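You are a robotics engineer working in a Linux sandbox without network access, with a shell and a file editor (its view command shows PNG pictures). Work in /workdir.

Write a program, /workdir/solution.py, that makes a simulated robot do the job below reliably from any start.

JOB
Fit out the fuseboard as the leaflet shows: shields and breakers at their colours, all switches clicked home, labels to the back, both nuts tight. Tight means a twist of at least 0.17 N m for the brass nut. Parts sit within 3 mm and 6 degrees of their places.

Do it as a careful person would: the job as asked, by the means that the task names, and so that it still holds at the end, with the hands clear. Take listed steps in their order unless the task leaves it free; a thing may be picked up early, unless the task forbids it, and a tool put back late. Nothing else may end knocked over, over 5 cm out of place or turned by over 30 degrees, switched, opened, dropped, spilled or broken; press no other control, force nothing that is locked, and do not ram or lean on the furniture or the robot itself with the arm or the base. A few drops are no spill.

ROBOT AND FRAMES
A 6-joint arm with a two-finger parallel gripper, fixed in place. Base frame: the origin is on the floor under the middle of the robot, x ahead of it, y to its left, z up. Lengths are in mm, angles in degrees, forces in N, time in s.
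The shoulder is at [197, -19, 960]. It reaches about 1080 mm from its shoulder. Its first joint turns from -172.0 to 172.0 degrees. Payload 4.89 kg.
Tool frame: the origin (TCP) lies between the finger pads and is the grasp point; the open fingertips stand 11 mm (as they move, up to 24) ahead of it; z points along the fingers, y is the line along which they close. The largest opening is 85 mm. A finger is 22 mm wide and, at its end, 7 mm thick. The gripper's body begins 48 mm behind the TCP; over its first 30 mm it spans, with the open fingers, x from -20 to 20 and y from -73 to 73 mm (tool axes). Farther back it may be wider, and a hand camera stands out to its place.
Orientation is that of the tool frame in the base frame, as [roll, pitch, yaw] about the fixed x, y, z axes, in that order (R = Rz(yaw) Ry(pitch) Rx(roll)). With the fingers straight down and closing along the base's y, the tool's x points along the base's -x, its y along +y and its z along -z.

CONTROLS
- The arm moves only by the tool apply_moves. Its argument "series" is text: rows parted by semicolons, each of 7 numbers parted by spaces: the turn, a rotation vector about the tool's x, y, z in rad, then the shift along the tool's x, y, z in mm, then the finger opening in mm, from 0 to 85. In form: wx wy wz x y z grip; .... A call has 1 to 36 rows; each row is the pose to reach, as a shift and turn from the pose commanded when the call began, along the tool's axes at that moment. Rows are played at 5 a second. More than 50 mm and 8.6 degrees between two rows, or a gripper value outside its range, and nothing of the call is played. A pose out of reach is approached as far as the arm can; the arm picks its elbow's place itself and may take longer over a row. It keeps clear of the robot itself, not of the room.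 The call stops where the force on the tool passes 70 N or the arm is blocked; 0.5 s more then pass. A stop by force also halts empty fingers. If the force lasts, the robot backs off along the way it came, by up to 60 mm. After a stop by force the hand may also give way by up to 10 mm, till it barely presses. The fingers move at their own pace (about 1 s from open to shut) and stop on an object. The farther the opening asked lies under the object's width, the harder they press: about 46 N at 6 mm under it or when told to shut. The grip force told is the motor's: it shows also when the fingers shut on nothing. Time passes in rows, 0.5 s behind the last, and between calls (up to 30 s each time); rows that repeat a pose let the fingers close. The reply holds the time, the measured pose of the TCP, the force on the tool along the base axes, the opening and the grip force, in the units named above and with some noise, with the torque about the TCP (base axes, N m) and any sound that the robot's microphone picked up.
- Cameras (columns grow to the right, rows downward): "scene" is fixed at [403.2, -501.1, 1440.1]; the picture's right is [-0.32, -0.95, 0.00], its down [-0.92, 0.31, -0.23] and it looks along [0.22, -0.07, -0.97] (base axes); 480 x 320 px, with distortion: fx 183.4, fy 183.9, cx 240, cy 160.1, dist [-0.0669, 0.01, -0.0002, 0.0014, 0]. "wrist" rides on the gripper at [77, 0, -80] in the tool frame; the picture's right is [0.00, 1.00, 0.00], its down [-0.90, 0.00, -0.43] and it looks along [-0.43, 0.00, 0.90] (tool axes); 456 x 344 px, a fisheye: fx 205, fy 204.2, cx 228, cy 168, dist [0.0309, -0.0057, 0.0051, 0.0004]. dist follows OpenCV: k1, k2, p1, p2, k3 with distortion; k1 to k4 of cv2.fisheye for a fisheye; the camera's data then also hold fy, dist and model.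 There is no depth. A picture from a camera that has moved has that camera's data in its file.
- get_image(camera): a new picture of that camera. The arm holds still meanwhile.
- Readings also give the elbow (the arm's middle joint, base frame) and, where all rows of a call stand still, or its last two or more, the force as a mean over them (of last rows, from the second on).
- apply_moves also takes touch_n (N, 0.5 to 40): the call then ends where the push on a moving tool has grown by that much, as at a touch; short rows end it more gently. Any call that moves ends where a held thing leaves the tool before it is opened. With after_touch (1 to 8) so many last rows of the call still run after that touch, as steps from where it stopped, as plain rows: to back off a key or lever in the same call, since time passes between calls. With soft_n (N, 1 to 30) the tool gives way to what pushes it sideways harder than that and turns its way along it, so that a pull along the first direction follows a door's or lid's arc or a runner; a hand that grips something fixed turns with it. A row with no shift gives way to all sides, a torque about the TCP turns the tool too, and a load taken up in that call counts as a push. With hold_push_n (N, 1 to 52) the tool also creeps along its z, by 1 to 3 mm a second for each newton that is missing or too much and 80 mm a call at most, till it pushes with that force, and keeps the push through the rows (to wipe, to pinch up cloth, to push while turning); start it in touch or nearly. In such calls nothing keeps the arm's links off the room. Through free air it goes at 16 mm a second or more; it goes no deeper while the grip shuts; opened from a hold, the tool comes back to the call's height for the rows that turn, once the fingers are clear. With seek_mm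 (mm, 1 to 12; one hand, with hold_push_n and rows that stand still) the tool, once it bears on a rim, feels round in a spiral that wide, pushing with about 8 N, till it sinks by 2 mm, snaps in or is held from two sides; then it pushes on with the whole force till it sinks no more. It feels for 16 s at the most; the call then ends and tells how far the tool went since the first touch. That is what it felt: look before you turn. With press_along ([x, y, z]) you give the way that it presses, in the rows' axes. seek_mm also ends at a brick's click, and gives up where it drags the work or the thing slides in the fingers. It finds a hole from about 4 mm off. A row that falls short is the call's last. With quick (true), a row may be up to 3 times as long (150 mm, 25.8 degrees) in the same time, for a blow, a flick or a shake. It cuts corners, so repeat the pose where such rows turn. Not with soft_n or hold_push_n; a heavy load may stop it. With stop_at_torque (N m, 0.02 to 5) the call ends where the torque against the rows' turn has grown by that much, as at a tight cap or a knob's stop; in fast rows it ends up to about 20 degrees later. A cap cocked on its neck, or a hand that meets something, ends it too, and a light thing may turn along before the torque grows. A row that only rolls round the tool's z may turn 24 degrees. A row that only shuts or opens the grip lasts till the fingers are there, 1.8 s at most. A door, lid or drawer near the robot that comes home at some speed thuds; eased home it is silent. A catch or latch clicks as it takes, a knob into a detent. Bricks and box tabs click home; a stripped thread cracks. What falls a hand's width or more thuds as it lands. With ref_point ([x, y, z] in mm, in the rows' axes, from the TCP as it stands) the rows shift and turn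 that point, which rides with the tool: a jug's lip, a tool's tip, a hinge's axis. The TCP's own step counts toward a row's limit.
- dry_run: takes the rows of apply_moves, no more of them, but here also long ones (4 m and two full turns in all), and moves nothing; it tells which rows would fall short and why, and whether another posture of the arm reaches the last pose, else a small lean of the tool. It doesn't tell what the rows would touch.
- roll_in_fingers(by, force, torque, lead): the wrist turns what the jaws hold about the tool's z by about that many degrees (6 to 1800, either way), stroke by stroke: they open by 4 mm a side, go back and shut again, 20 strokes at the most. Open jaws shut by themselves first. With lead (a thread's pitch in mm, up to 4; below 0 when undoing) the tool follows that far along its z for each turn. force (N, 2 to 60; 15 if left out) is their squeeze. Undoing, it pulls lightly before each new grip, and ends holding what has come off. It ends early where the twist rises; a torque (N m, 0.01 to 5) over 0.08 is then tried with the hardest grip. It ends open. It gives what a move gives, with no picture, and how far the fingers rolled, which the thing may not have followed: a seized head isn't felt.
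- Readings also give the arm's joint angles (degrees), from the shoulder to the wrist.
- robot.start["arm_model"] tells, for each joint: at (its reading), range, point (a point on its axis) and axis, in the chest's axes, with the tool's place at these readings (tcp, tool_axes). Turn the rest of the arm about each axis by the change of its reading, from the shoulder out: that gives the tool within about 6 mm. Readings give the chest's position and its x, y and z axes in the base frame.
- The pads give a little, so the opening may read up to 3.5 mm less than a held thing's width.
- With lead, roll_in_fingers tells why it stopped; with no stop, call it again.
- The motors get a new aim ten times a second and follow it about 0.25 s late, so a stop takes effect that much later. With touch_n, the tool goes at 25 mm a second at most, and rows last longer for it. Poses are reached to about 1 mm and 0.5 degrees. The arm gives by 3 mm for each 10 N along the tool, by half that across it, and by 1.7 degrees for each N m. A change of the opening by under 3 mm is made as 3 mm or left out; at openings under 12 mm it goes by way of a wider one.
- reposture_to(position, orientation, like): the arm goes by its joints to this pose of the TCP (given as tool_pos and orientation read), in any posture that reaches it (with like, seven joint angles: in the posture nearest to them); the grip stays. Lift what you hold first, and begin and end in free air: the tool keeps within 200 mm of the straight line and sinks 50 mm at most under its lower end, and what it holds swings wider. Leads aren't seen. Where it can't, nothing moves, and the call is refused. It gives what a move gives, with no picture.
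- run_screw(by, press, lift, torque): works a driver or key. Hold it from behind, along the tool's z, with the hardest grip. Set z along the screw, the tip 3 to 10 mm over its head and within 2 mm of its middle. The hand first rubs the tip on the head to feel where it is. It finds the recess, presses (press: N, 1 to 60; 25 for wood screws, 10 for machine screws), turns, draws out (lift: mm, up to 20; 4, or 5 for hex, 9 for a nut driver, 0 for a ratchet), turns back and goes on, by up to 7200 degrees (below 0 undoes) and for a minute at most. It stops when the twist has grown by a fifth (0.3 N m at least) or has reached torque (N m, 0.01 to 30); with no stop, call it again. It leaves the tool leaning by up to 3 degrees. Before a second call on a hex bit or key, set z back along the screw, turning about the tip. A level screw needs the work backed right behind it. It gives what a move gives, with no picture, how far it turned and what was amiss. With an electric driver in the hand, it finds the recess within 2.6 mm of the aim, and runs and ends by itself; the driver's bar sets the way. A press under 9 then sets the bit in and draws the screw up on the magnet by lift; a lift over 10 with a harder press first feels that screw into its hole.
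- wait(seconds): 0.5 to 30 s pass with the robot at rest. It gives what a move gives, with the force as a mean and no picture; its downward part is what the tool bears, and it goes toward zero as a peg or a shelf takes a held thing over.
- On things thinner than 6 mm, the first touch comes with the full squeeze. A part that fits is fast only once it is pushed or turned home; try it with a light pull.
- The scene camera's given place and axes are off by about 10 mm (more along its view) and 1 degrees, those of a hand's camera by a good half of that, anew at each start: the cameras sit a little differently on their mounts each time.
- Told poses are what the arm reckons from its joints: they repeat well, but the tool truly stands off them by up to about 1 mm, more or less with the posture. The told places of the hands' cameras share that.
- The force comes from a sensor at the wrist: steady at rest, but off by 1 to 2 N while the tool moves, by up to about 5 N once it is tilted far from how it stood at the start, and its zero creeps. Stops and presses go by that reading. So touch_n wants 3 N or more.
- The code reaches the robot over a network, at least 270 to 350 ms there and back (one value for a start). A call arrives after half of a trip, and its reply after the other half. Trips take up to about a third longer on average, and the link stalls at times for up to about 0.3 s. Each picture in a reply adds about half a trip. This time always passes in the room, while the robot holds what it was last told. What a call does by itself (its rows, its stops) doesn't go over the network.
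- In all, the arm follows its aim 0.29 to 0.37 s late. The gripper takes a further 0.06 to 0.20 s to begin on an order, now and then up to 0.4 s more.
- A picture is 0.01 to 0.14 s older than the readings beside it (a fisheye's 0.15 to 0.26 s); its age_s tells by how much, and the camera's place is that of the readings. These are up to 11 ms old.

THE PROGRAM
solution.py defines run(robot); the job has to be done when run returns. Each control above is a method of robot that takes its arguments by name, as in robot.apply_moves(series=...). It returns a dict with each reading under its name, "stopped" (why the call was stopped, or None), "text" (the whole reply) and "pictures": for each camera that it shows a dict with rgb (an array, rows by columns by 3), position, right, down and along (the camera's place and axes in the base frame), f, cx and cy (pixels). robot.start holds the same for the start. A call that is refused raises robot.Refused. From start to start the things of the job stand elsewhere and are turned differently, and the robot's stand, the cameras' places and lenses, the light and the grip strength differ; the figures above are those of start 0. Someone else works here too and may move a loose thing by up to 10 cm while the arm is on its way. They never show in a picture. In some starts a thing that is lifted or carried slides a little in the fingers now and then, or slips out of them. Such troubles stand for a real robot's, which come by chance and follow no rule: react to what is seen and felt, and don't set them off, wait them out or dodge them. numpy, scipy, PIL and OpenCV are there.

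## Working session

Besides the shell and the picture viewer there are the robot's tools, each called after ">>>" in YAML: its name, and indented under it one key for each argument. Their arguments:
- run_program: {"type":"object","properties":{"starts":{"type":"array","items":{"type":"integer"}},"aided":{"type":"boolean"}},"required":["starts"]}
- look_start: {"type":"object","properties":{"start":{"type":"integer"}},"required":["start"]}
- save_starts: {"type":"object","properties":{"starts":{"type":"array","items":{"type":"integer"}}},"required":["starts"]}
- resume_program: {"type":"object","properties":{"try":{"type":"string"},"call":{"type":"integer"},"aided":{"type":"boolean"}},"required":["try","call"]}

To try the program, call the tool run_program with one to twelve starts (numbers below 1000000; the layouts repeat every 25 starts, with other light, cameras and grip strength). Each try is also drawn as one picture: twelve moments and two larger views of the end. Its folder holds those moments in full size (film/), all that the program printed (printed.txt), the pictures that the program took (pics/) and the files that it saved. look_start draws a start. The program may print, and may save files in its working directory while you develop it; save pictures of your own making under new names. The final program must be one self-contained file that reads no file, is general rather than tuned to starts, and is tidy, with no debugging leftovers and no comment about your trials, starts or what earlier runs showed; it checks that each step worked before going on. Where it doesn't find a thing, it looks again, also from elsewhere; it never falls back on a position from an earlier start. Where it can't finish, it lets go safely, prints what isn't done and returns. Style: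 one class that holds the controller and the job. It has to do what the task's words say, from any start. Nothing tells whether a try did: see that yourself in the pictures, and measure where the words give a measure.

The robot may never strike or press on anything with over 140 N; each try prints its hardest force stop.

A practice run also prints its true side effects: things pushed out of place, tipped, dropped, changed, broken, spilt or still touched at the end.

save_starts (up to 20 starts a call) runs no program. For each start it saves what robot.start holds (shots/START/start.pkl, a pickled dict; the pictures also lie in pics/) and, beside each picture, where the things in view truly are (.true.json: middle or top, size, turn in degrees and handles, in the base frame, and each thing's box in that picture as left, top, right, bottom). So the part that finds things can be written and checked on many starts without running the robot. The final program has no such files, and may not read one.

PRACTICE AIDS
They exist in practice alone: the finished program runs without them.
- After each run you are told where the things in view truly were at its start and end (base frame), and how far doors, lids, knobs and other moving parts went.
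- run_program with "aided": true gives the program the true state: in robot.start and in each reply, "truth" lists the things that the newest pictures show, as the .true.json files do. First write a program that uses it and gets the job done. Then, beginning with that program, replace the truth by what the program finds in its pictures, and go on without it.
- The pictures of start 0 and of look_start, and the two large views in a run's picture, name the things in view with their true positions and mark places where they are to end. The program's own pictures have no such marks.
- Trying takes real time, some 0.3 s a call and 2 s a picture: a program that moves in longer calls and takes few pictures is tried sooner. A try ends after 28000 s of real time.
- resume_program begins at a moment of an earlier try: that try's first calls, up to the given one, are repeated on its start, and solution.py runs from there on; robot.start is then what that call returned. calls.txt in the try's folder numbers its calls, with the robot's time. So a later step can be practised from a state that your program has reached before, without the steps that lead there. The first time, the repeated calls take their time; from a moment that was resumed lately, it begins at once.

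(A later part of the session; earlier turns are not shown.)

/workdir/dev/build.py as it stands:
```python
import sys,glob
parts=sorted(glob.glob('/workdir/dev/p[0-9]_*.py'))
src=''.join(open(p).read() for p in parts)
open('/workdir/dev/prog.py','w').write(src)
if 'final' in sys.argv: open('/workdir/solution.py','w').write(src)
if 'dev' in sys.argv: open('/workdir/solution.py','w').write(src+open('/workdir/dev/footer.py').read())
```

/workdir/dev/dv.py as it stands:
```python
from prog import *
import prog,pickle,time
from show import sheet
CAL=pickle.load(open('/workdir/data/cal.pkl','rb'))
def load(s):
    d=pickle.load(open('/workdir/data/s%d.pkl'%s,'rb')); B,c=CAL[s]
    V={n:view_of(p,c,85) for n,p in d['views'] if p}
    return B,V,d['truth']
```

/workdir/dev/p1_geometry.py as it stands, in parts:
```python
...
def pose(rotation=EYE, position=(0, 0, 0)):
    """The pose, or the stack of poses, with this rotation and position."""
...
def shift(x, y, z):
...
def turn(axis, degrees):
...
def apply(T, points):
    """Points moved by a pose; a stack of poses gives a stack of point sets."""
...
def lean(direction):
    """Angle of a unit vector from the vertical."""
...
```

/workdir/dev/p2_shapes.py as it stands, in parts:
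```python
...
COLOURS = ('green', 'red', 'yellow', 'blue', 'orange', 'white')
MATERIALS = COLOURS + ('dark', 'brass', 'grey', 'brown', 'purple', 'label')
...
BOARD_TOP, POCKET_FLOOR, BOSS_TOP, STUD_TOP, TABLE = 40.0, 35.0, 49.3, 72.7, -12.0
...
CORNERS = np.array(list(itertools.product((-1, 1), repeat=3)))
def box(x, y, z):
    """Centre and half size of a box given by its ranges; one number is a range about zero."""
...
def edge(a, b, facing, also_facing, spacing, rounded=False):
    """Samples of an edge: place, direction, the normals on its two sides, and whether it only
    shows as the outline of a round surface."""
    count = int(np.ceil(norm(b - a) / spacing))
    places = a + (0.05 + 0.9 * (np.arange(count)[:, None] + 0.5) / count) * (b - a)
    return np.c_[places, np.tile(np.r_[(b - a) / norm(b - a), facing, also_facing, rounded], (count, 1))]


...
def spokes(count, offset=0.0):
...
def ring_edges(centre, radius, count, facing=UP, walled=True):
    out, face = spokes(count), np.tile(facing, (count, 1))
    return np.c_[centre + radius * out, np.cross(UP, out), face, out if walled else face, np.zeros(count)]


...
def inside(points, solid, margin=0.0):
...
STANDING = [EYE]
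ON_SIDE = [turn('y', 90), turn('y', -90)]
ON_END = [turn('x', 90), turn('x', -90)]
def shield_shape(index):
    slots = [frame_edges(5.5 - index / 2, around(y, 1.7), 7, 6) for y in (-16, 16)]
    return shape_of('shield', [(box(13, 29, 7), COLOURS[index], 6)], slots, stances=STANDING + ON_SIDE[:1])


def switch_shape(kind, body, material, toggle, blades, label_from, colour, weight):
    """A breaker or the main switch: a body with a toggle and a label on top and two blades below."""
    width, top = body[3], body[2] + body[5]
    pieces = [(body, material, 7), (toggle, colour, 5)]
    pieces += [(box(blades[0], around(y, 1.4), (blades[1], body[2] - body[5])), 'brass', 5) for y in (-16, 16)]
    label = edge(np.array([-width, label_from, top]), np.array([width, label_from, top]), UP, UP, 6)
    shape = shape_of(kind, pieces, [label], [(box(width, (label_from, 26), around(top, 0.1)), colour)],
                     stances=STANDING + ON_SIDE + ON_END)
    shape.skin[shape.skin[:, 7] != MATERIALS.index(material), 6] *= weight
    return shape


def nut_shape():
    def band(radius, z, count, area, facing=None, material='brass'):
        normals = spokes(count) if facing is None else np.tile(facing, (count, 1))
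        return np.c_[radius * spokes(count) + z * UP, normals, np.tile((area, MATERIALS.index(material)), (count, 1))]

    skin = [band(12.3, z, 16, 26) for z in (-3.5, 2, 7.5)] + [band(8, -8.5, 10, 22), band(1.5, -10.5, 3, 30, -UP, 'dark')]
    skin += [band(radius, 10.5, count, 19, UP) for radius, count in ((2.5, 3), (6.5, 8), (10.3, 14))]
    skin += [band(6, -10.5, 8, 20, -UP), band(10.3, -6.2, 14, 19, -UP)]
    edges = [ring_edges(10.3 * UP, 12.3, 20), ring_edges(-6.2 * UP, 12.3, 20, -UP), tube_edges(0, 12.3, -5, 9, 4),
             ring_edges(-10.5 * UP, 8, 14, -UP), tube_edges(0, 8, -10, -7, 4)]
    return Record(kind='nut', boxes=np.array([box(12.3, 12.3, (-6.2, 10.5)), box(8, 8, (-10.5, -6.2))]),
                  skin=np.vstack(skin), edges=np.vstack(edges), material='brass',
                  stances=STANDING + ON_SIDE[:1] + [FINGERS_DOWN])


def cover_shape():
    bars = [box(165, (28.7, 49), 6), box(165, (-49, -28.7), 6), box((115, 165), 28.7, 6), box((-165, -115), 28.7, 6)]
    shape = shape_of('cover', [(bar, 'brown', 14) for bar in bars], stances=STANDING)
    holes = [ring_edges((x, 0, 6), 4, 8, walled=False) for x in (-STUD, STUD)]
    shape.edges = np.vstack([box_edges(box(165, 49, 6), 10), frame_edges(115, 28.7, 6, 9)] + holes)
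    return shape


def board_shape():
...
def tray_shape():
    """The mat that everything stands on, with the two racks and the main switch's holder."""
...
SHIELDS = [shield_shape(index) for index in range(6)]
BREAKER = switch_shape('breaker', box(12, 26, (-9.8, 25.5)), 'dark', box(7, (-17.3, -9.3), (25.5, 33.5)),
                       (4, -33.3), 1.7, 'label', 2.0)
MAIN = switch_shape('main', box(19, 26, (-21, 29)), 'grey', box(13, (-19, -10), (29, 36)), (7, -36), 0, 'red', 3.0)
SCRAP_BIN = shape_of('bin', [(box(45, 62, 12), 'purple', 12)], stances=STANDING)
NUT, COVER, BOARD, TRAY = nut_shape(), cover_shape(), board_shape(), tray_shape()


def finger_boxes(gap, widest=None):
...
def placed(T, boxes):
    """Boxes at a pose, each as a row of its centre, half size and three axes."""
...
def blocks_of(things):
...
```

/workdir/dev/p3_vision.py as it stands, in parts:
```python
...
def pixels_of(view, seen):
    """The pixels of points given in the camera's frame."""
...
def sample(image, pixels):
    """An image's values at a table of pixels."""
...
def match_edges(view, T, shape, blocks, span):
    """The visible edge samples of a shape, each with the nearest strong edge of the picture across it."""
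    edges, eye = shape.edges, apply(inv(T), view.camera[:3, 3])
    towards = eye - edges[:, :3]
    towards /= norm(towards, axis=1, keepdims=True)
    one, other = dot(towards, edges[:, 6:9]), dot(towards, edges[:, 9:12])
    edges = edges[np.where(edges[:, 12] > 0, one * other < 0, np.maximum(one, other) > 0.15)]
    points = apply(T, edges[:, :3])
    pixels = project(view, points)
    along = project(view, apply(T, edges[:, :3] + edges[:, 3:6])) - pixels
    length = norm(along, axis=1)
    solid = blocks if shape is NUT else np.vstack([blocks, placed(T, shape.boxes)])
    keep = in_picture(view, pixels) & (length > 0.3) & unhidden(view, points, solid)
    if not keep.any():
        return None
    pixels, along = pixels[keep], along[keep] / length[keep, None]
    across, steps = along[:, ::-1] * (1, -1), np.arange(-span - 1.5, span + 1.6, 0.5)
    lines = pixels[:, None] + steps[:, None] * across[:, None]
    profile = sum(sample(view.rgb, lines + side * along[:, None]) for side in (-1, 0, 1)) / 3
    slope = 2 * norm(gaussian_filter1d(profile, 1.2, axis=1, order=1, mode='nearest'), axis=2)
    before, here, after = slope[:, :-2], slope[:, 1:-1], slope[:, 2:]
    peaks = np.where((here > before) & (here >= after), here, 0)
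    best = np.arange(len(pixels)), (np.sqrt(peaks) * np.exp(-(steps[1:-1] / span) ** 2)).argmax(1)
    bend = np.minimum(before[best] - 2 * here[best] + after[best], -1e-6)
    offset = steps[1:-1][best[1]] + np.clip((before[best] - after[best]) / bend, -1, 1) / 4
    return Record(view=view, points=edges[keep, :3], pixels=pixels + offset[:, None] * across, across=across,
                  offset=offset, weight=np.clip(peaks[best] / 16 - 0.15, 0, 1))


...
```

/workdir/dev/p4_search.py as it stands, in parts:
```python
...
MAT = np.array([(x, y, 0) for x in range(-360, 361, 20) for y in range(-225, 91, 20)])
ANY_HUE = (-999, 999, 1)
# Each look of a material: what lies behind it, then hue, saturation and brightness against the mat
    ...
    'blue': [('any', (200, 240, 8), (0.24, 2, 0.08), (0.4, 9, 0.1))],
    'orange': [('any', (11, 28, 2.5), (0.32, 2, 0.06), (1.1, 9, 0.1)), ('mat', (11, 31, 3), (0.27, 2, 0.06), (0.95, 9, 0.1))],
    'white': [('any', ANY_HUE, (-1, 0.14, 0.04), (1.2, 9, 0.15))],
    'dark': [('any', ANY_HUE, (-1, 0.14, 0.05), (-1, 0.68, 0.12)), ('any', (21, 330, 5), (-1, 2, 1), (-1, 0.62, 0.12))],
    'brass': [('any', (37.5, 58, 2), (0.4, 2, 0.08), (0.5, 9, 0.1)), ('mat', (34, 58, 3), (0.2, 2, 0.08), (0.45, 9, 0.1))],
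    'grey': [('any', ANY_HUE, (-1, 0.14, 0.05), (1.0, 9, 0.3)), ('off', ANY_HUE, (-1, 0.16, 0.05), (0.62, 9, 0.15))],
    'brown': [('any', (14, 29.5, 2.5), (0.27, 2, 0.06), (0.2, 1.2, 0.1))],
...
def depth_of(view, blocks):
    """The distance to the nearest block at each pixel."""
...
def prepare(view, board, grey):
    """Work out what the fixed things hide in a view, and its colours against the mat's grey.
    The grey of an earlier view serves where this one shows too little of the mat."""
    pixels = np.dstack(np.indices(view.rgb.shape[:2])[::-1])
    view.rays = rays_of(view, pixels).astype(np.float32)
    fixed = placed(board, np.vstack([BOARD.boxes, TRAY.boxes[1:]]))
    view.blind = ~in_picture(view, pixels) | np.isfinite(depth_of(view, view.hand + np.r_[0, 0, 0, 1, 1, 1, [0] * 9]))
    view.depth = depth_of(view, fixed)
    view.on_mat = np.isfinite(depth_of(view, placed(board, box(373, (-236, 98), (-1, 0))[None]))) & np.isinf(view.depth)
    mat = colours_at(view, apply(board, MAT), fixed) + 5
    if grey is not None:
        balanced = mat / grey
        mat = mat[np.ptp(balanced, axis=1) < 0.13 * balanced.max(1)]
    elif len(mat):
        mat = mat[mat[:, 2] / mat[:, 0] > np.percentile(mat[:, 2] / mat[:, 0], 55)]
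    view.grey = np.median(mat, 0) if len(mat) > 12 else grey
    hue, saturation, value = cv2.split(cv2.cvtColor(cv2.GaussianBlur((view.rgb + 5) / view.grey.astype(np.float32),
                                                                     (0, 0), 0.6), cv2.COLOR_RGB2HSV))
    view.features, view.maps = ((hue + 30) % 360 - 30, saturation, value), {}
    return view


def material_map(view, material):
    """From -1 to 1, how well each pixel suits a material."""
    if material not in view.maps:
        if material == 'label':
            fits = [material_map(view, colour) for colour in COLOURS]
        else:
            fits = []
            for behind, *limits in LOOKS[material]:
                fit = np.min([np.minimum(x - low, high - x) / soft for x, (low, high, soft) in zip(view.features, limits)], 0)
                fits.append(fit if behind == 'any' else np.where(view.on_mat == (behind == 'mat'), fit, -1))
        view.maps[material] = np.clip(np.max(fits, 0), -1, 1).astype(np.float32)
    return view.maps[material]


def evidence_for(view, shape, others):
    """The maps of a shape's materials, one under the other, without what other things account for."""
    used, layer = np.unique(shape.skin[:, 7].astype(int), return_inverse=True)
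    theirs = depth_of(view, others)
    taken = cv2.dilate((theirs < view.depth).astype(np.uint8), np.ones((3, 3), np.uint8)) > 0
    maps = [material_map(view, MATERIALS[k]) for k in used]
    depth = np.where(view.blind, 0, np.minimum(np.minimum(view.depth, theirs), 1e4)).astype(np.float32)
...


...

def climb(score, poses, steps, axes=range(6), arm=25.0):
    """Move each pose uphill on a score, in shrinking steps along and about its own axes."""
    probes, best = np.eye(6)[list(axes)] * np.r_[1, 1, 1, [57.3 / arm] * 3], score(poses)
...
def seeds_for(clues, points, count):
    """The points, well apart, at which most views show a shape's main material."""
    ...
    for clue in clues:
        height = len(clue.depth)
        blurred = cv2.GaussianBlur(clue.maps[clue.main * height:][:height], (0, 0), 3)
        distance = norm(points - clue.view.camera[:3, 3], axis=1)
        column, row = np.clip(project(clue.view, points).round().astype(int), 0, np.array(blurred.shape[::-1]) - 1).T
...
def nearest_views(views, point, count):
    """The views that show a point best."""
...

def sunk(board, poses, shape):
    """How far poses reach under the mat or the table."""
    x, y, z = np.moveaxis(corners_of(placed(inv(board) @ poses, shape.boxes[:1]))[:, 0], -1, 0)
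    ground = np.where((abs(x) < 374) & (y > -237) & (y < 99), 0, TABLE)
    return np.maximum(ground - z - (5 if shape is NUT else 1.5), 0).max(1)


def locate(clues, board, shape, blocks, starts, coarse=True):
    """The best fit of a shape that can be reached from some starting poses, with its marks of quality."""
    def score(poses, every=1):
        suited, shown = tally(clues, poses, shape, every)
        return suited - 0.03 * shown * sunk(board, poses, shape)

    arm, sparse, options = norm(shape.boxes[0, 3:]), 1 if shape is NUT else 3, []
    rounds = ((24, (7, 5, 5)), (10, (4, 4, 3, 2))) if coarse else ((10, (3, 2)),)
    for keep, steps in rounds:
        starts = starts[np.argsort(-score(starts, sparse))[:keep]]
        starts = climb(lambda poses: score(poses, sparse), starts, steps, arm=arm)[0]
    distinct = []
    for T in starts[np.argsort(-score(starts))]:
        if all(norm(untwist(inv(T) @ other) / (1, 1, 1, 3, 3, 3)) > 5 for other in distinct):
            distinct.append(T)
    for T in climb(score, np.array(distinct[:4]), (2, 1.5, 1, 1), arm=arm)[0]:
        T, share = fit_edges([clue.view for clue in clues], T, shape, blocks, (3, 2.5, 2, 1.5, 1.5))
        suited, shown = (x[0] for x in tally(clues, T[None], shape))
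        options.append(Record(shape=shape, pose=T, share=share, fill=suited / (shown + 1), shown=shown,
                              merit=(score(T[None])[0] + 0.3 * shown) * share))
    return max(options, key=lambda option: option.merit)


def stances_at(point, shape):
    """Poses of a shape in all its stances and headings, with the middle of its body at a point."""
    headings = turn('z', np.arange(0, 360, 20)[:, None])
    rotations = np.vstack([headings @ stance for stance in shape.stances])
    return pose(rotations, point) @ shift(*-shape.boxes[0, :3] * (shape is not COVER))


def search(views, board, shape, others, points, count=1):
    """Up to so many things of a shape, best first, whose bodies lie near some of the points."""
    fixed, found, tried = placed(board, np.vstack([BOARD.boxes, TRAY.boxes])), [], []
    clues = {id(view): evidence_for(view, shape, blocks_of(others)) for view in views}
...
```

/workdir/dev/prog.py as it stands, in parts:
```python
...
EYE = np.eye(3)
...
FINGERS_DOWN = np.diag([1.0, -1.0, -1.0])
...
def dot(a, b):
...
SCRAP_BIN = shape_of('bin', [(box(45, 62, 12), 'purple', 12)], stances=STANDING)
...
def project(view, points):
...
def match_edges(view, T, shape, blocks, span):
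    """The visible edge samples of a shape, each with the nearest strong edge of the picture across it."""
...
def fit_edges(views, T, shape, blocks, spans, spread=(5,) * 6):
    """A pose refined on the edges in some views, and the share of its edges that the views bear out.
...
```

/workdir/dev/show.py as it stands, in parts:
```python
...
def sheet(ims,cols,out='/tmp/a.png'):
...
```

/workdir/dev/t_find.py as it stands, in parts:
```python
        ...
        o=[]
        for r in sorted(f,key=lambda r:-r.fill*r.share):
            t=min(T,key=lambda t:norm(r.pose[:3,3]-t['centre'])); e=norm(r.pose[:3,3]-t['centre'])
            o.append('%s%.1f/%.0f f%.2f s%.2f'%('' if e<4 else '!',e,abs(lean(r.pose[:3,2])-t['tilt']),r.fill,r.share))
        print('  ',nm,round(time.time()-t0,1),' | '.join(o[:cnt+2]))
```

View /tmp/a.png

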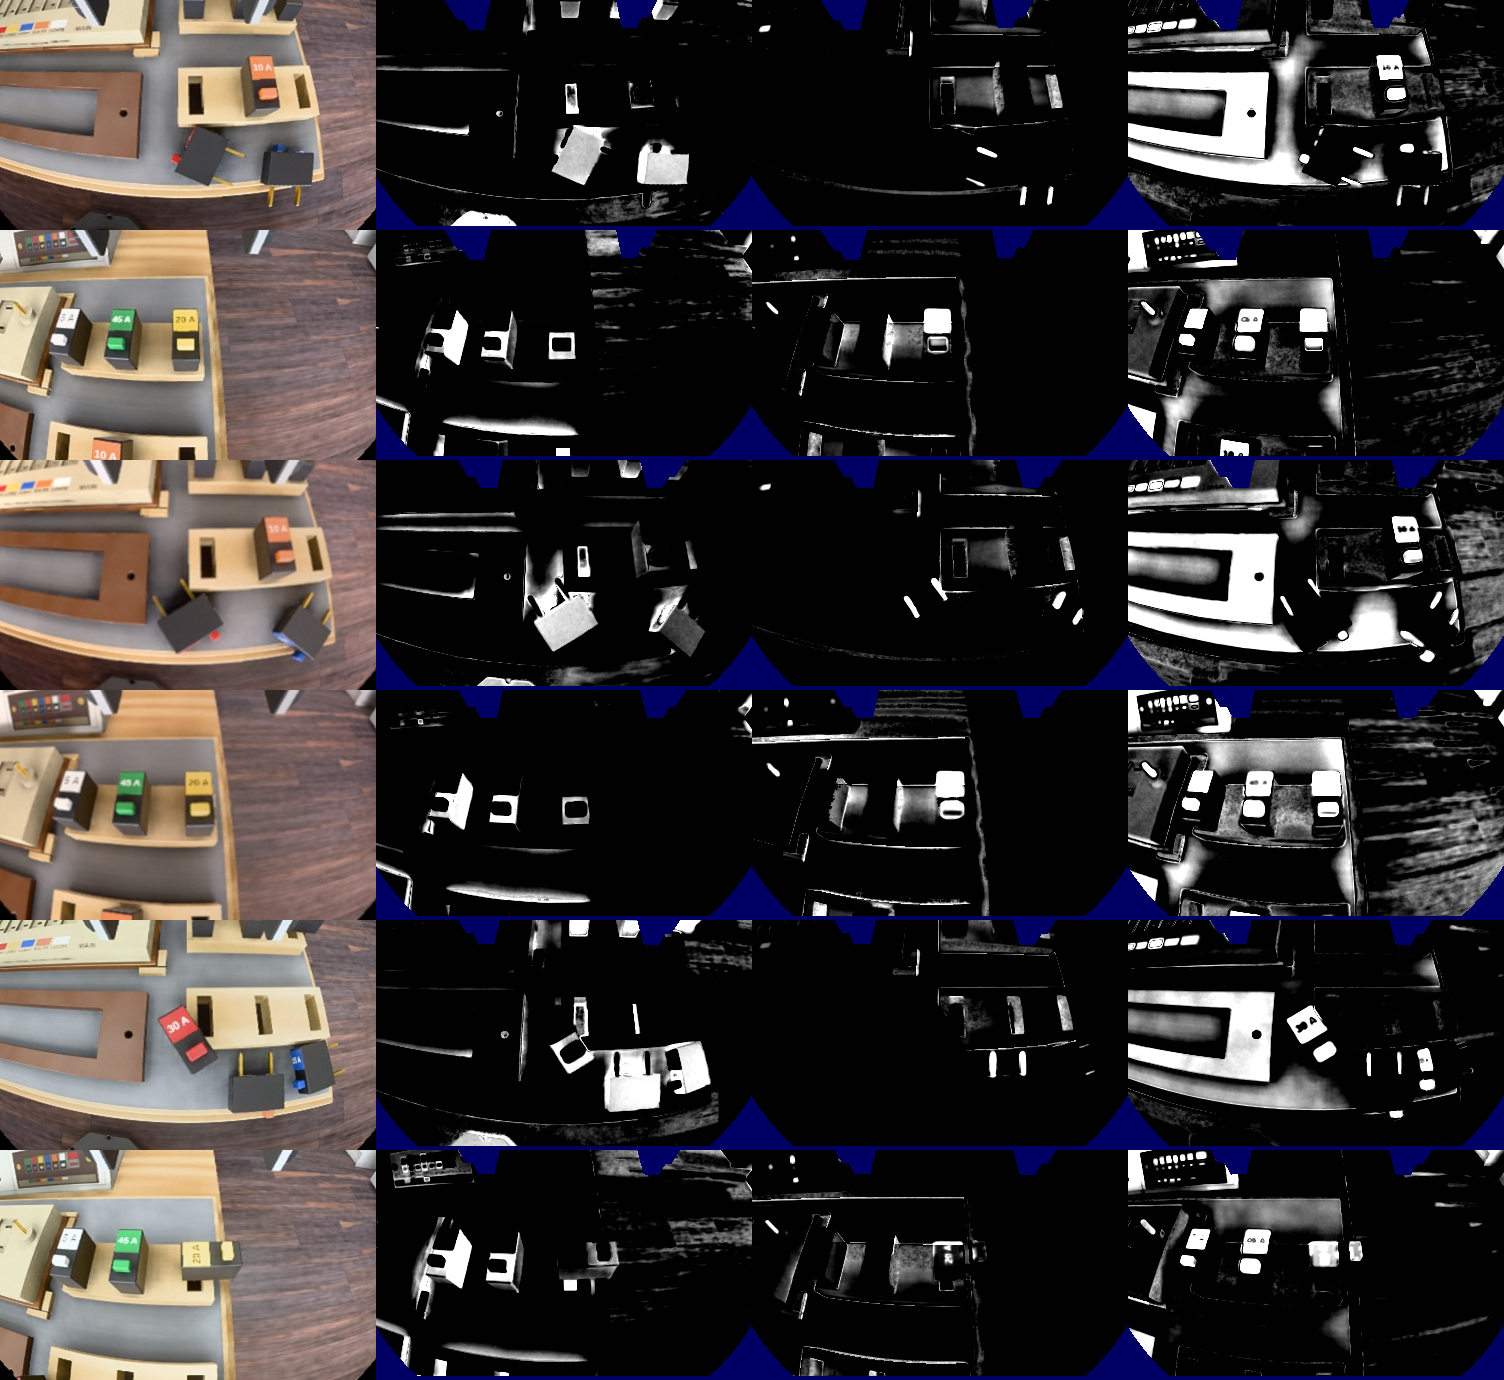

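```bash
cd /workdir/dev; python - <<'E'
s=open('p4_search.py').read()
old=s[s.index("def evidence_for"):s.index("def climb")]
new='''def edge_maps(view):
    """For six directions, how much each pixel looks like an edge that runs that way."""
    if 'edges' not in view.maps:
        tone = cv2.GaussianBlur(np.log(view.rgb + 30), (0, 0), 0.9)
        dx, dy = (cv2.Sobel(tone, -1, *order, scale=0.125) for order in ((1, 0), (0, 1)))
        xx, xy, yy = (cv2.transform(a * b, np.full((1, 3), 1 / 3)) for a, b in ((dx, dx), (dx, dy), (dy, dy)))
        across = [np.sqrt(abs(float(s * s) * xx - float(2 * s * c) * xy + float(c * c) * yy)) for c, s, _ in spokes(12)[:6]]
        ridges = [np.tanh(np.maximum(across[k] - across[k - 3] - 0.004, 0) / 0.035) for k in range(6)]
        view.maps['edges'] = [cv2.GaussianBlur(m, (0, 0), 1.0) - 0.7 * cv2.blur(m, (15, 15)) for m in ridges]
    return view.maps['edges']


def evidence_for(view, shape, others):
    """The edge maps and those of a shape's materials, one under the other, without what other things
    account for."""
    used, layer = np.unique(shape.skin[:, 7].astype(int), return_inverse=True)
    theirs = depth_of(view, others)
    taken = cv2.dilate((theirs < view.depth).astype(np.uint8), np.ones((3, 3), np.uint8)) > 0
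    maps = [np.where(taken, np.minimum(m, 0), m) for m in (material_map(view, MATERIALS[k]) for k in used)]
    depth = np.where(view.blind, 0, np.minimum(np.minimum(view.depth, theirs), 1e4)).astype(np.float32)
    return Record(view=view, maps=np.vstack(edge_maps(view) + maps), depth=depth, layer=6 + layer,
                  main=maps[list(used).index(MATERIALS.index(shape.material))])


def sight(clue, seen, eyes, shape, places):
    """Pixels and distances of a shape's samples for a stack of poses, and how much each one counts."""
    points = apply(seen, places)
    distance = np.sqrt(np.einsum('ijk,ijk->ij', points, points))
    pixels = np.clip(pixels_of(clue.view, points), 0, np.float32(clue.depth.shape[::-1]) - 1)
    weight = (cv2.remap(clue.depth, pixels, None, cv2.INTER_NEAREST) > distance - 3) * (200 / np.maximum(distance, 130)) ** 2
    body, outer = np.float32(shape.boxes[0]), ~inside(places, shape.boxes[0], 0.1)
    if outer.any() and shape is not COVER:
        slowness = 1 / (eyes[:, None] - places[outer] + 1e-6)
        middle, spread = (body[:3] - places[outer]) * slowness, body[3:] * abs(slowness)
        near = np.maximum.reduce(np.moveaxis(middle - spread, -1, 0).copy())
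        weight[:, outer] *= (near < 0) | (near > np.minimum.reduce(np.moveaxis(middle + spread, -1, 0).copy()))
    return pixels, distance, weight


def tally(clues, poses, shape, every=1):
    """For each pose: how much of the area seen suits the shape's materials, that area, how much of
    the edge length seen lies on edges, and that length."""
    skin, edges = np.float32(shape.skin[::every]), np.float32(shape.edges[::every])
    sums = np.zeros((4, len(poses)))
    for clue in clues:
        seen, height = np.float32(inv(clue.view.camera) @ poses), len(clue.depth)
        eyes = -(seen[:, None, :3, 3] @ seen[:, :3, :3])[:, 0]
        pixels, distance, weight = sight(clue, seen, eyes, shape, skin[:, :3])
        area = weight * skin[:, 6] * np.maximum(eyes @ skin[:, 3:6].T - dot(skin[:, :3], skin[:, 3:6]), 0) / distance
        pixels[..., 1] += height * clue.layer[::every]
        sums[:2] += dot(area, sample(clue.maps, pixels)), area.sum(1)

        pixels, distance, weight = sight(clue, seen, eyes, shape, edges[:, :3])
        one, other = (eyes @ edges[:, k:k + 3].T - dot(edges[:, :3], edges[:, k:k + 3]) for k in (6, 9))
        dx, dy = np.moveaxis(pixels_of(clue.view, apply(seen, edges[:, :3] + edges[:, 3:6])) - pixels, -1, 0)
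        shows = np.where(edges[:, 12] > 0, one * other < 0, np.maximum(one, other) > 0.1 * distance)
        length = weight * shows * edges[:, 13] * np.minimum(np.hypot(dx, dy) * distance / 200, 1)
        pixels[..., 1] += height * (np.rint(np.arctan2(dy, dx) * (6 / np.pi)) % 6)
        sums[2:] += dot(length, sample(clue.maps, pixels)), length.sum(1)
    return every * sums


'''
s=s.replace(old,new)
s=s.replace('''        height = len(clue.depth)
        blurred = cv2.GaussianBlur(clue.maps[clue.main * height:][:height], (0, 0), 3)
''','''        blurred = cv2.GaussianBlur(clue.main, (0, 0), 3)
''')
old=s[s.index("    def score(poses, every=1):"):s.index("    arm, sparse, options")]
new='''    def score(poses, every=1):
        suited, area, edged, length = tally(clues, poses, shape, every)
        return suited + 14 * (edged - 0.15 * length) - 0.03 * area * sunk(board, poses, shape)

'''
s=s.replace(old,new)
old=s[s.index("        suited, shown = (x[0]"):s.index("    return max(options")]
new='''        suited, area, edged, length = tally(clues, T[None], shape)[:, 0]
        options.append(Record(shape=shape, pose=T, share=share, fill=suited / (area + 1), edged=edged / (length + 1),
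                              merit=score(T[None])[0], area=area))
'''
s=s.replace(old,new)
s=s.replace('''    'dark': [('any', ANY_HUE, (-1, 0.14, 0.05), (-1, 0.68, 0.12)), ('any', (21, 330, 5), (-1, 2, 1), (-1, 0.62, 0.12))],''',
'''    'dark': [('any', ANY_HUE, (-1, 0.14, 0.05), (-1, 0.72, 0.2)), ('any', (19, 330, 5), (-1, 2, 1), (-1, 0.6, 0.15)),
             ('mat', ANY_HUE, (-1, 2, 1), (-1, 0.62, 0.2)), ('stand', ANY_HUE, (-1, 0.42, 0.1), (-1, 0.85, 0.15))],''')
s=s.replace("('off', ANY_HUE, (-1, 0.16, 0.05), (0.62, 9, 0.15))]","('table', ANY_HUE, (-1, 0.16, 0.05), (0.6, 9, 0.15)),\n             ('stand', ANY_HUE, (-1, 0.14, 0.05), (0.7, 9, 0.15))]")
s=s.replace("np.where(view.on_mat == (behind == 'mat'), fit, -1)","np.where(view.behind[behind], fit, -1)")
s=s.replace('''    view.on_mat = np.isfinite(depth_of(view, placed(board, box(373, (-236, 98), (-1, 0))[None]))) & np.isinf(view.depth)
''','''    stand, over_mat = np.isfinite(view.depth), np.isfinite(depth_of(view, placed(board, box(373, (-236, 98), (-1, 0))[None])))
    view.behind = {'stand': stand, 'mat': over_mat & ~stand, 'table': ~over_mat & ~stand}
''')
s=s.replace("view.grey = np.median(mat, 0) if","view.grey = np.median(mat[mat[:, 1] >= np.percentile(mat[:, 1], 40)], 0) if")
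s=s.replace("(1.2, 9, 0.15))]","(1.15, 9, 0.15))]").replace("(0.32, 2, 0.06), (1.1, 9, 0.1)), ('mat', (11, 31, 3), (0.27, 2, 0.06), (0.95, 9, 0.1))]","(0.32, 2, 0.06), (1.08, 9, 0.12)), ('mat', (11, 31, 3), (0.45, 2, 0.2), (0.8, 9, 0.1))]")
s=s.replace("fits = [material_map(view, colour) for colour in COLOURS]","fits = [material_map(view, colour) for colour in COLOURS]")
s=s.replace("sunk(board, poses, shape)\n\n    arm","sunk(board, poses, shape)\n\n    arm")
open('p4_search.py','w').write(s)
s=open('p2_shapes.py').read()
s=s.replace('''    """Samples of an edge: place, direction, the normals on its two sides, and whether it only
    shows as the outline of a round surface."""''','''    """Samples of an edge: place, direction, the normals on its two sides, whether it only shows
    as the outline of a round surface, and the length that a sample stands for."""''')
s=s.replace("also_facing, rounded], (count, 1))]","also_facing, rounded, norm(b - a) / count], (count, 1))]")
s=s.replace("out if walled else face, np.zeros(count)]","out if walled else face,\n                 np.tile((0, 2 * np.pi * radius / count), (count, 1))]")
open('p2_shapes.py','w').write(s)
s=open('p3_vision.py').read()
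s=s.replace("weight=np.clip(peaks[best] / 16 - 0.15, 0, 1))","weight=np.clip(10 * peaks[best] / (profile.mean((1, 2)) + 30) - 0.15, 0, 1))")
open('p3_vision.py','w').write(s)
s=open('t_find.py').read()
s=s.replace("-r.fill*r.share","-(r.fill+2*r.edged)").replace("f%.2f s%.2f'","f%.2f e%.2f s%.2f'").replace("r.fill,r.share))","r.fill,r.edged,r.share))")
open('t_find.py','w').write(s)
E
python build.py; python t_find.py 0,1,18 | cut -c1-260
```

```text
start 0 prep 0.3
   green shield 0.8 0.7/1 f0.95 e0.52 s0.93 | 0.8/1 f0.95 e0.52 s0.93 | 0.6/1 f0.94 e0.51 s0.92
   red shield 0.6 0.7/2 f0.99 e0.58 s0.92 | 0.7/2 f0.99 e0.58 s0.92 | 0.7/2 f0.99 e0.58 s0.92
   yellow shield 0.5 0.7/1 f0.98 e0.53 s0.92 | !643.3/5 f-0.09 e0.27 s0.52 | !249.9/104 f-0.25 e0.15 s0.42
   blue shield 0.3 0.7/2 f0.98 e0.55 s0.94 | 0.6/1 f0.98 e0.55 s0.94 | 0.7/1 f0.98 e0.55 s0.94
   orange shield 0.5 0.6/1 f0.96 e0.55 s0.93 | 0.6/1 f0.96 e0.55 s0.93 | !576.8/87 f-0.17 e0.20 s0.42
   white shield 0.8 0.5/2 f0.83 e0.58 s0.83 | !303.3/127 f0.90 e0.14 s0.33 | !292.5/115 f0.95 e0.09 s0.26
   breaker 1.7 0.9/1 f0.88 e0.51 s0.83 | 1.2/1 f0.85 e0.52 s0.84 | 0.5/0 f0.82 e0.50 s0.86 | 0.7/1 f0.73 e0.52 s0.86 | 1.1/0 f0.78 e0.46 s0.85 | !15.9/1 f0.49 e0.34 s0.62 | !27.3/20 f0.24 e0.16 s0.47 | !37.7/77 f0.05 e0.23 s0.57
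   main 0.8 1.1/1 f0.64 e0.40 s0.78 | !151.7/20 f0.50 e0.12 s0.36 | !262.2/5 f-0.02 e0.09 s0.21
   nut 2.5 !4.1/176 f0.77 e0.50 s0.69 | !118.4/91 f0.87 e0.39 s0.66 | !118.7/90 f0.89 e0.36 s0.56 | !233.3/19 f1.00 e0.24 s0.42
start 1 prep 0.2
   green shield 0.6 0.9/0 f0.67 e0.47 s0.82 | !16.8/25 f0.25 e0.32 s0.54 | !23.7/36 f0.02 e0.23 s0.37
   red shield 0.6 0.5/2 f0.96 e0.55 s0.90 | 0.5/2 f0.96 e0.55 s0.90 | 0.5/2 f0.96 e0.55 s0.90
   yellow shield 0.5 0.7/1 f0.95 e0.56 s0.95 | 0.7/1 f0.93 e0.55 s0.92 | 0.7/1 f0.93 e0.55 s0.92
   blue shield 0.2 0.8/0 f0.93 e0.53 s0.91 | 0.8/1 f0.92 e0.53 s0.90
   orange shield 0.5 0.5/1 f0.96 e0.51 s0.93 | 0.5/0 f0.96 e0.51 s0.93 | !587.3/94 f-0.26 e0.22 s0.44
   white shield 0.6 0.8/4 f0.70 e0.54 s0.88 | !325.3/122 f0.86 e0.14 s0.31 | !333.6/123 f0.79 e0.15 s0.34
   breaker 2.0 0.9/2 f0.87 e0.51 s0.82 | 0.8/1 f0.83 e0.44 s0.83 | 0.4/1 f0.90 e0.40 s0.83 | !29.1/3 f0.62 e0.18 s0.52 | !16.4/1 f0.38 e0.20 s0.45 | !16.1/1 f0.50 e0.13 s0.41 | !31.5/4 f0.39 e0.18 s0.48 | !13.5/11 f0.10 e0.26 s0.48
   main 0.8 1.3/0 f0.57 e0.41 s0.81 | !241.4/10 f0.34 e0.08 s0.31 | !272.9/13 f-0.12 e0.23 s0.36
   nut 2.2 3.8/171 f0.75 e0.51 s0.67 | !184.3/49 f0.99 e0.30 s0.45 | !216.8/47 f0.99 e0.29 s0.47 | !217.1/3 f1.00 e0.26 s0.44
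start 18 prep 0.2
   green shield 0.6 1.5/1 f0.86 e0.44 s0.80 | 1.5/1 f0.86 e0.44 s0.80 | !5.9/12 f0.74 e0.36 s0.62
   red shield 0.7 0.9/1 f0.99 e0.55 s0.91 | 0.9/1 f0.99 e0.55 s0.91 | 0.9/1 f0.98 e0.53 s0.88
   yellow shield 0.5 0.7/1 f0.99 e0.51 s0.83 | !255.3/7 f-0.10 e0.20 s0.43 | !216.3/116 f-0.20 e0.13 s0.31
   blue shield 0.2 1.4/1 f0.98 e0.55 s0.90 | 1.4/1 f0.98 e0.55 s0.90 | !692.5/85 f-0.71 e0.05 s0.34
   orange shield 0.7 0.6/2 f0.67 e0.40 s0.74 | 0.6/2 f0.49 e0.34 s0.69 | 0.6/2 f0.49 e0.34 s0.69
   white shield 0.8 0.7/2 f0.84 e0.60 s0.91 | !384.2/57 f0.97 e0.19 s0.38 | !307.8/113 f0.95 e0.15 s0.32
   breaker 1.7 0.4/2 f0.84 e0.52 s0.78 | 1.7/1 f0.84 e0.44 s0.79 | 0.8/1 f0.75 e0.49 s0.78 | 1.7/2 f0.79 e0.41 s0.78 | 1.9/1 f0.79 e0.41 s0.78 | !14.8/0 f0.41 e0.31 s0.58 | !25.7/0 f0.42 e0.12 s0.35 | 2.9/105 f0.09 e0.27 s0.49
   main 0.9 1.5/1 f0.43 e0.45 s0.82 | !324.9/41 f0.54 e0.19 s0.37 | !219.1/22 f0.50 e0.11 s0.28
   nut 1.5 0.6/3 f1.00 e0.57 s0.77 | 0.6/2 f0.91 e0.55 s0.78 | !202.3/23 f0.99 e0.24 s0.36 | !208.1/46 f1.00 e0.23 s0.38
```

```bash
cd /workdir/dev; python - <<'E'
s=open('p4_search.py').read()
s=s[:s.index("def sunk")]+'''def sunk(board, poses, shape):
    """How far poses put a shape's body into the table or the fixed things."""
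    body = shape.boxes[0]
    points = apply(inv(board) @ poses, body[:3] + body[3:] * np.vstack([CORNERS, EYE, -EYE]) * (0.8 if shape is NUT else 1))
    depth = (FIXED[:, 3:] - abs(points[:, :, None] - FIXED[:, :3])).min(-1).max(-1)
    return np.maximum(np.maximum(depth, TABLE - points[..., 2]).max(1) - 2, 0)


def best_of(poses, values, count, mm):
    """The best poses that differ from each other by some distance or a like turn."""
    chosen, values = [], values.copy()
    while len(chosen) < count and np.isfinite(values.max()):
        chosen.append(poses[values.argmax()])
        values[norm((poses - chosen[-1])[:, :3] * (20, 20, 20, 1), axis=(1, 2)) < mm] = -np.inf
    return np.array(chosen)


def locate(clues, board, shape, blocks, starts, rough=True):
    """The best fit of a shape that can be reached from some starting poses, with its marks of quality."""
    def score(poses, every=1):
        suited, area, edged, length = tally(clues, poses, shape, every)
        return suited + 14 * (edged - 0.28 * length) - (0.04 * area + 40) * sunk(board, poses, shape)

    def sparse(poses):
        return score(poses, 1 if shape is NUT else 3)

    arm, values, options = min(norm(shape.boxes[0, 3:]), 90), sparse(starts), []
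    for keep, steps in ((30, (7, 5)), (12, (4, 4, 3)), (6, (2.5, 2)))[0 if rough else 1:]:
        starts, values = climb(sparse, best_of(starts, values, keep, 2 * steps[0]), steps, arm=arm)
    for T in climb(score, best_of(starts, values, 3, 5), (1.5, 1), arm=arm)[0]:
        T, share = fit_edges([clue.view for clue in clues], T, shape, blocks, (3, 2.5, 2, 1.5, 1.5))
        suited, area, edged, length = tally(clues, T[None], shape)[:, 0]
        quality = (suited / (area + 100) + 2 * edged / (length + 20) + share) / 3 - sunk(board, T[None], shape)[0] / 30
        options.append(Record(shape=shape, pose=T, quality=quality, merit=score(T[None])[0]))
    return max(options, key=lambda option: option.merit)


def stances_at(point, shape):
    """Poses of a shape in all its stances and headings, with its body's middle at or near a point."""
    headings = turn('z', np.arange(0, shape.turns, 20)[:, None])
    rotations = np.vstack([headings @ stance for stance in shape.stances])
    offsets = np.vstack([np.zeros(3), 0.4 * norm(shape.boxes[0, 3:]) * spokes(6)])
    return (pose(rotations[:, None], point + offsets) @ shift(*-shape.boxes[0, :3])).reshape(-1, 4, 4)


def search(views, board, shape, others, points, count=1):
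    """Up to so many things of a shape, best first, whose bodies lie near some of the points."""
    found, tries = [], 3 * count + 3
    while tries > 0 and sum(thing.quality > SURE for thing in found) < count:
        blocks = blocks_of(others + [thing for thing in found if thing.quality > LIKELY])
        clues = {id(view): evidence_for(view, shape, blocks) for view in views}
        seeds = seeds_for(clues.values(), points, tries)
        tries = len(seeds)
        for seed in seeds:
            tries, points = tries - 1, points[norm((points - seed) * (1, 1, 0.6), axis=1) > 16]
            near = [clues[id(view)] for view in nearest_views(views, seed, 5)]
            if len(near) > 1:
                solid = np.vstack([placed(board, FIXED), blocks])
                found.append(locate(near, board, shape, solid, stances_at(seed, shape)))
                if found[-1].quality > LIKELY:
                    break
    return sorted(found, key=lambda thing: -thing.quality)
'''
s=s.replace("ANY_HUE = ","SURE, LIKELY = 0.72, 0.6\nANY_HUE = ",1)
open('p4_search.py','w').write(s)
s=open('p2_shapes.py').read()
s=s.replace("stances=STANDING + ON_SIDE[:1])","stances=STANDING + ON_SIDE[:1], turns=180)").replace("stances=STANDING + ON_SIDE + ON_END)","stances=STANDING + ON_SIDE + ON_END, turns=360)").replace("stances=STANDING + ON_SIDE[:1] + [FINGERS_DOWN])","stances=STANDING + ON_SIDE + [FINGERS_DOWN], turns=180)").replace("stances=STANDING)","stances=STANDING, turns=180)")
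s=s.replace("board_shape(), tray_shape()\n","board_shape(), tray_shape()\nFIXED = np.vstack([BOARD.boxes, TRAY.boxes])\n")
open('p2_shapes.py','w').write(s)
E
cat > t_find.py <<'E'
from dv import *
import sys
np.set_printoptions(linewidth=200,suppress=True)
G=np.array([(x,y,z) for x in range(-500,460,8) for y in range(-300,170,8) for z in (5,20,35,50)])
res={}
for s in eval(sys.argv[1]):
    B,V,tr=load(s); t0=time.time(); g=None; views=[]
    for n,v in V.items():
        if n.startswith('sur') or n in('cal0','cal4'): prepare(v,B,g); g=v.grey; views.append(v)
    line=[]; known=[]
    for nm,sh,cnt in [('breaker',BREAKER,6),('main',MAIN,1)]+[(c+' shield',SHIELDS[i],1) for i,c in enumerate(COLOURS)]+[('nut',NUT,2)]:
        f=search(views,B,sh,known,apply(B,G),cnt); T=[t for t in tr if nm in t['name']]
        o=[]
        for r in f[:cnt+1]:
            t=min(T,key=lambda t:norm(r.pose[:3,3]-t['centre'])); e=norm(r.pose[:3,3]-t['centre']); a=abs(lean(r.pose[:3,2])-t['tilt'])
            if 'shield' in nm: a=min(a,abs(180-lean(r.pose[:3,2])-t['tilt']))
            o.append(('%.0f'%(100*r.quality))+('' if e<2.5 and a<7 else '!%.0f/%.0f'%(e,a)))
        known+=[r for r in f[:cnt] if r.quality>LIKELY]
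        line.append(nm[0]+':'+' '.join(o))
    print(s,'%.0fs'%(time.time()-t0),' | '.join(line),flush=True)
    pickle.dump([(k.shape.kind,k.shape.material,k.pose) for k in known],open('../data/f%d.pkl'%s,'wb'))
E
python build.py; export OMP_NUM_THREADS=1 OPENBLAS_NUM_THREADS=1; (python t_find.py 'range(0,25,2)' > /tmp/o1 &  python t_find.py 'range(1,25,2)' > /tmp/o2; wait); sort -n /tmp/o1 /tmp/o2
```

```text
0 6s b:90 90 88 87 84 82 | m:70 38!147/10 | g:96 | r:101 | y:96 | b:98 | o:98 | w:92 | n:96 75!3/2
1 5s b:89 87 85 83 83 80 | m:73 | g:79!2/7 | r:97 | y:96 | b:94 | o:96 | w:87 51!399/58 | n:96 76!4/1
2 7s b:93 90 87 85 85 80 40!62/90 | m:67 41!172/23 | g:96 | r:100 | y:96 | b:99 | o:95 | w:86 49!437/65 | n:94 89
3 5s b:89 89 87 87 83 80 52!10/4 | m:81 | g:96 | r:100 | y:96 | b:98 | o:96 | w:91 | n:95 90
4 6s b:91 88 85 76 69 57!24/1 56!39/0 | m:70 42!151/27 | g:90 | r:102 | y:101 | b:98 | o:98 | w:95 | n:94 93
5 7s b:89 86 85 82 77 34!528/22 31!36/1 | m:69 39!154/5 | g:96 | r:100 | y:98 | b:99 | o:98 | w:90 50!323/47 | n:94 93
6 10s b:88 84 82 63!16/4 48!68/13 41!26/19 35!68/24 | m:69 43!364/17 | g:98 | r:100 | y:100 | b:82!4/7 | o:97 | w:90 48!308/8 | n:88 67!3/1 63!615/15
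7 9s b:87 86 43!300/103 43!300/103 39!352/87 33!350/99 33!62/85 | m:68!3/7 43!161/91 | g:91 | r:99 | y:99 17!200/88 | b:93!2/8 | o:98 | w:94 63!321/28 | n:96 93
8 7s b:91 87 87 85 84 78 58!45/3 | m:70 41!346/11 | g:94 | r:99 | y:100 | b:102 | o:97 | w:89 41!400/47 | n:95 87
9 6s b:89 86 84 82 82 76 29!94/90 | m:62 45!314/6 | g:79 | r:94 | y:98 | b:98 | o:96 | w:88 50!392/59 | n:92 91
10 6s b:90 90 89 88 84 77 47!15/3 | m:74 | g:98 | r:100 | y:96 | b:72!14/10 | o:96 | w:46!344/76 46!346/62 | n:94 84
11 6s b:85 84 84 82 81 73 | m:69 39!368/20 | g:91 | r:98 | y:91 | b:61!5/29 | o:90 | w:84 46!320/49 | n:91 85
12 6s b:92 90 90 87 87 81 45!29/95 | m:71 38!207/7 | g:91 | r:101 | y:102 11!230/88 | b:92!3/9 | o:98 | w:90 47!301/38 | n:96 94
13 6s b:90 89 89 86 86 84 39!7/2 | m:67 44!284/11 | g:99 | r:103 | y:99 | b:99 | o:100 | w:91 47!305/61 | n:96 96
14 6s b:91 91 91 87 85 81 | m:38!346/100 37!190/86 | g:94 | r:102 | y:98 | b:82!6/8 | o:98 | w:92 | n:84 72
15 7s b:87 87!3/3 87 83 82 82!3/1 56!7/1 | m:72 36!198/3 | g:94 | r:97 | y:97 9!215/79 | b:91!3/1 | o:93 | w:81 52!430/52 | n:94 87
16 4s b:90 90 89 87 85 84 | m:80 | g:93 | r:101 | y:96 | b:76!8/8 | o:93 | w:87 43!312/73 | n:96 91
17 7s b:91 90 86 86 86 84 28!34/2 | m:69 41!294/15 | g:90 | r:101 | y:99 | b:99 | o:97 | w:92 52!399/56 | n:96 90
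18 8s b:87 84 83 83 78 43!23/1 36!25/3 | m:69 42!345/38 | g:86 | r:99 | y:93 6!198/81 | b:96 | o:88 | w:96 53!301/69 | n:95 89
19 6s b:91 86 86 86 82 76 | m:67 44!350/0 | g:92 | r:98 | y:96 | b:101 | o:93 | w:84 48!318/46 | n:94 79
20 7s b:92 90 90 86 86 84 35!34/89 | m:60 39!321/20 | g:91 | r:100 | y:97 11!196/85 | b:98 | o:94 | w:47!327/63 45!323/63 | n:96 93
21 6s b:93 89 87 86 85 77 45!8/0 | m:69 33!243/1 | g:91 | r:99 | y:100 | b:98 59!13/8 | o:94 | w:89 | n:93 89!1/8
22 6s b:90 86 84 84 82 78 46!34/2 | m:70 41!272/0 | g:96 | r:96 | y:95 14!212/82 | b:96 | o:94 | w:84 50!316/56 | n:94 86
23 6s b:90 89 88 86 84 78 52 | m:68 41!252/12 | g:98 | r:100 | y:96 | b:77!7/18 | o:96 | w:86 44!336/56 | n:95 89
24 6s b:91 89 89 88 83 75 | m:79 | g:94 | r:101 | y:92 | b:96 | o:97 | w:91 43!393/60 | n:84 70!1/7 55!59/82
```

```bash
cd /workdir/dev; cat >> dv.py <<'E'
def shape_for(kind,mat): return {'breaker':BREAKER,'main':MAIN,'nut':NUT,'cover':COVER,'bin':SCRAP_BIN}.get(kind) or SHIELDS[COLOURS.index(mat)]
def overlay(v,things,k=1.5,crop=(0,240,40,416),col=(255,0,255)):
    im=cv2.resize(np.ascontiguousarray(v.rgb[...,::-1]).astype(np.uint8),None,fx=k,fy=k,interpolation=cv2.INTER_CUBIC)
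    for t in things:
        m=match_edges(v,t.pose,t.shape,blocks_of([]),2)
        if m:
            for p in project(v,apply(t.pose,m.points)): cv2.circle(im,tuple(((p+.5)*k-.5).round().astype(int)),1 if k>1.9 else 0,col,-1)
    return np.ascontiguousarray(im[int(crop[0]*k):int(crop[1]*k),int(crop[2]*k):int(crop[3]*k)][::-1,::-1])
E
cat > t_ov.py <<'E'
from dv import *
import sys
ims=[]
for s in eval(sys.argv[1]):
    B,V,tr=load(s); th=[Record(shape=shape_for(k,m),pose=T) for k,m,T in pickle.load(open('../data/f%d.pkl'%s,'rb'))]
    for n in sys.argv[2].split(','): ims.append(overlay(V[n],th,2,(0,220,100,356)) if n in V else ims[-1]*0)
sheet(ims,len(sys.argv[2].split(',')))
E
python t_ov.py 4,6,7,18 sur5,sur6,sur7
```

```text
(no output)
```

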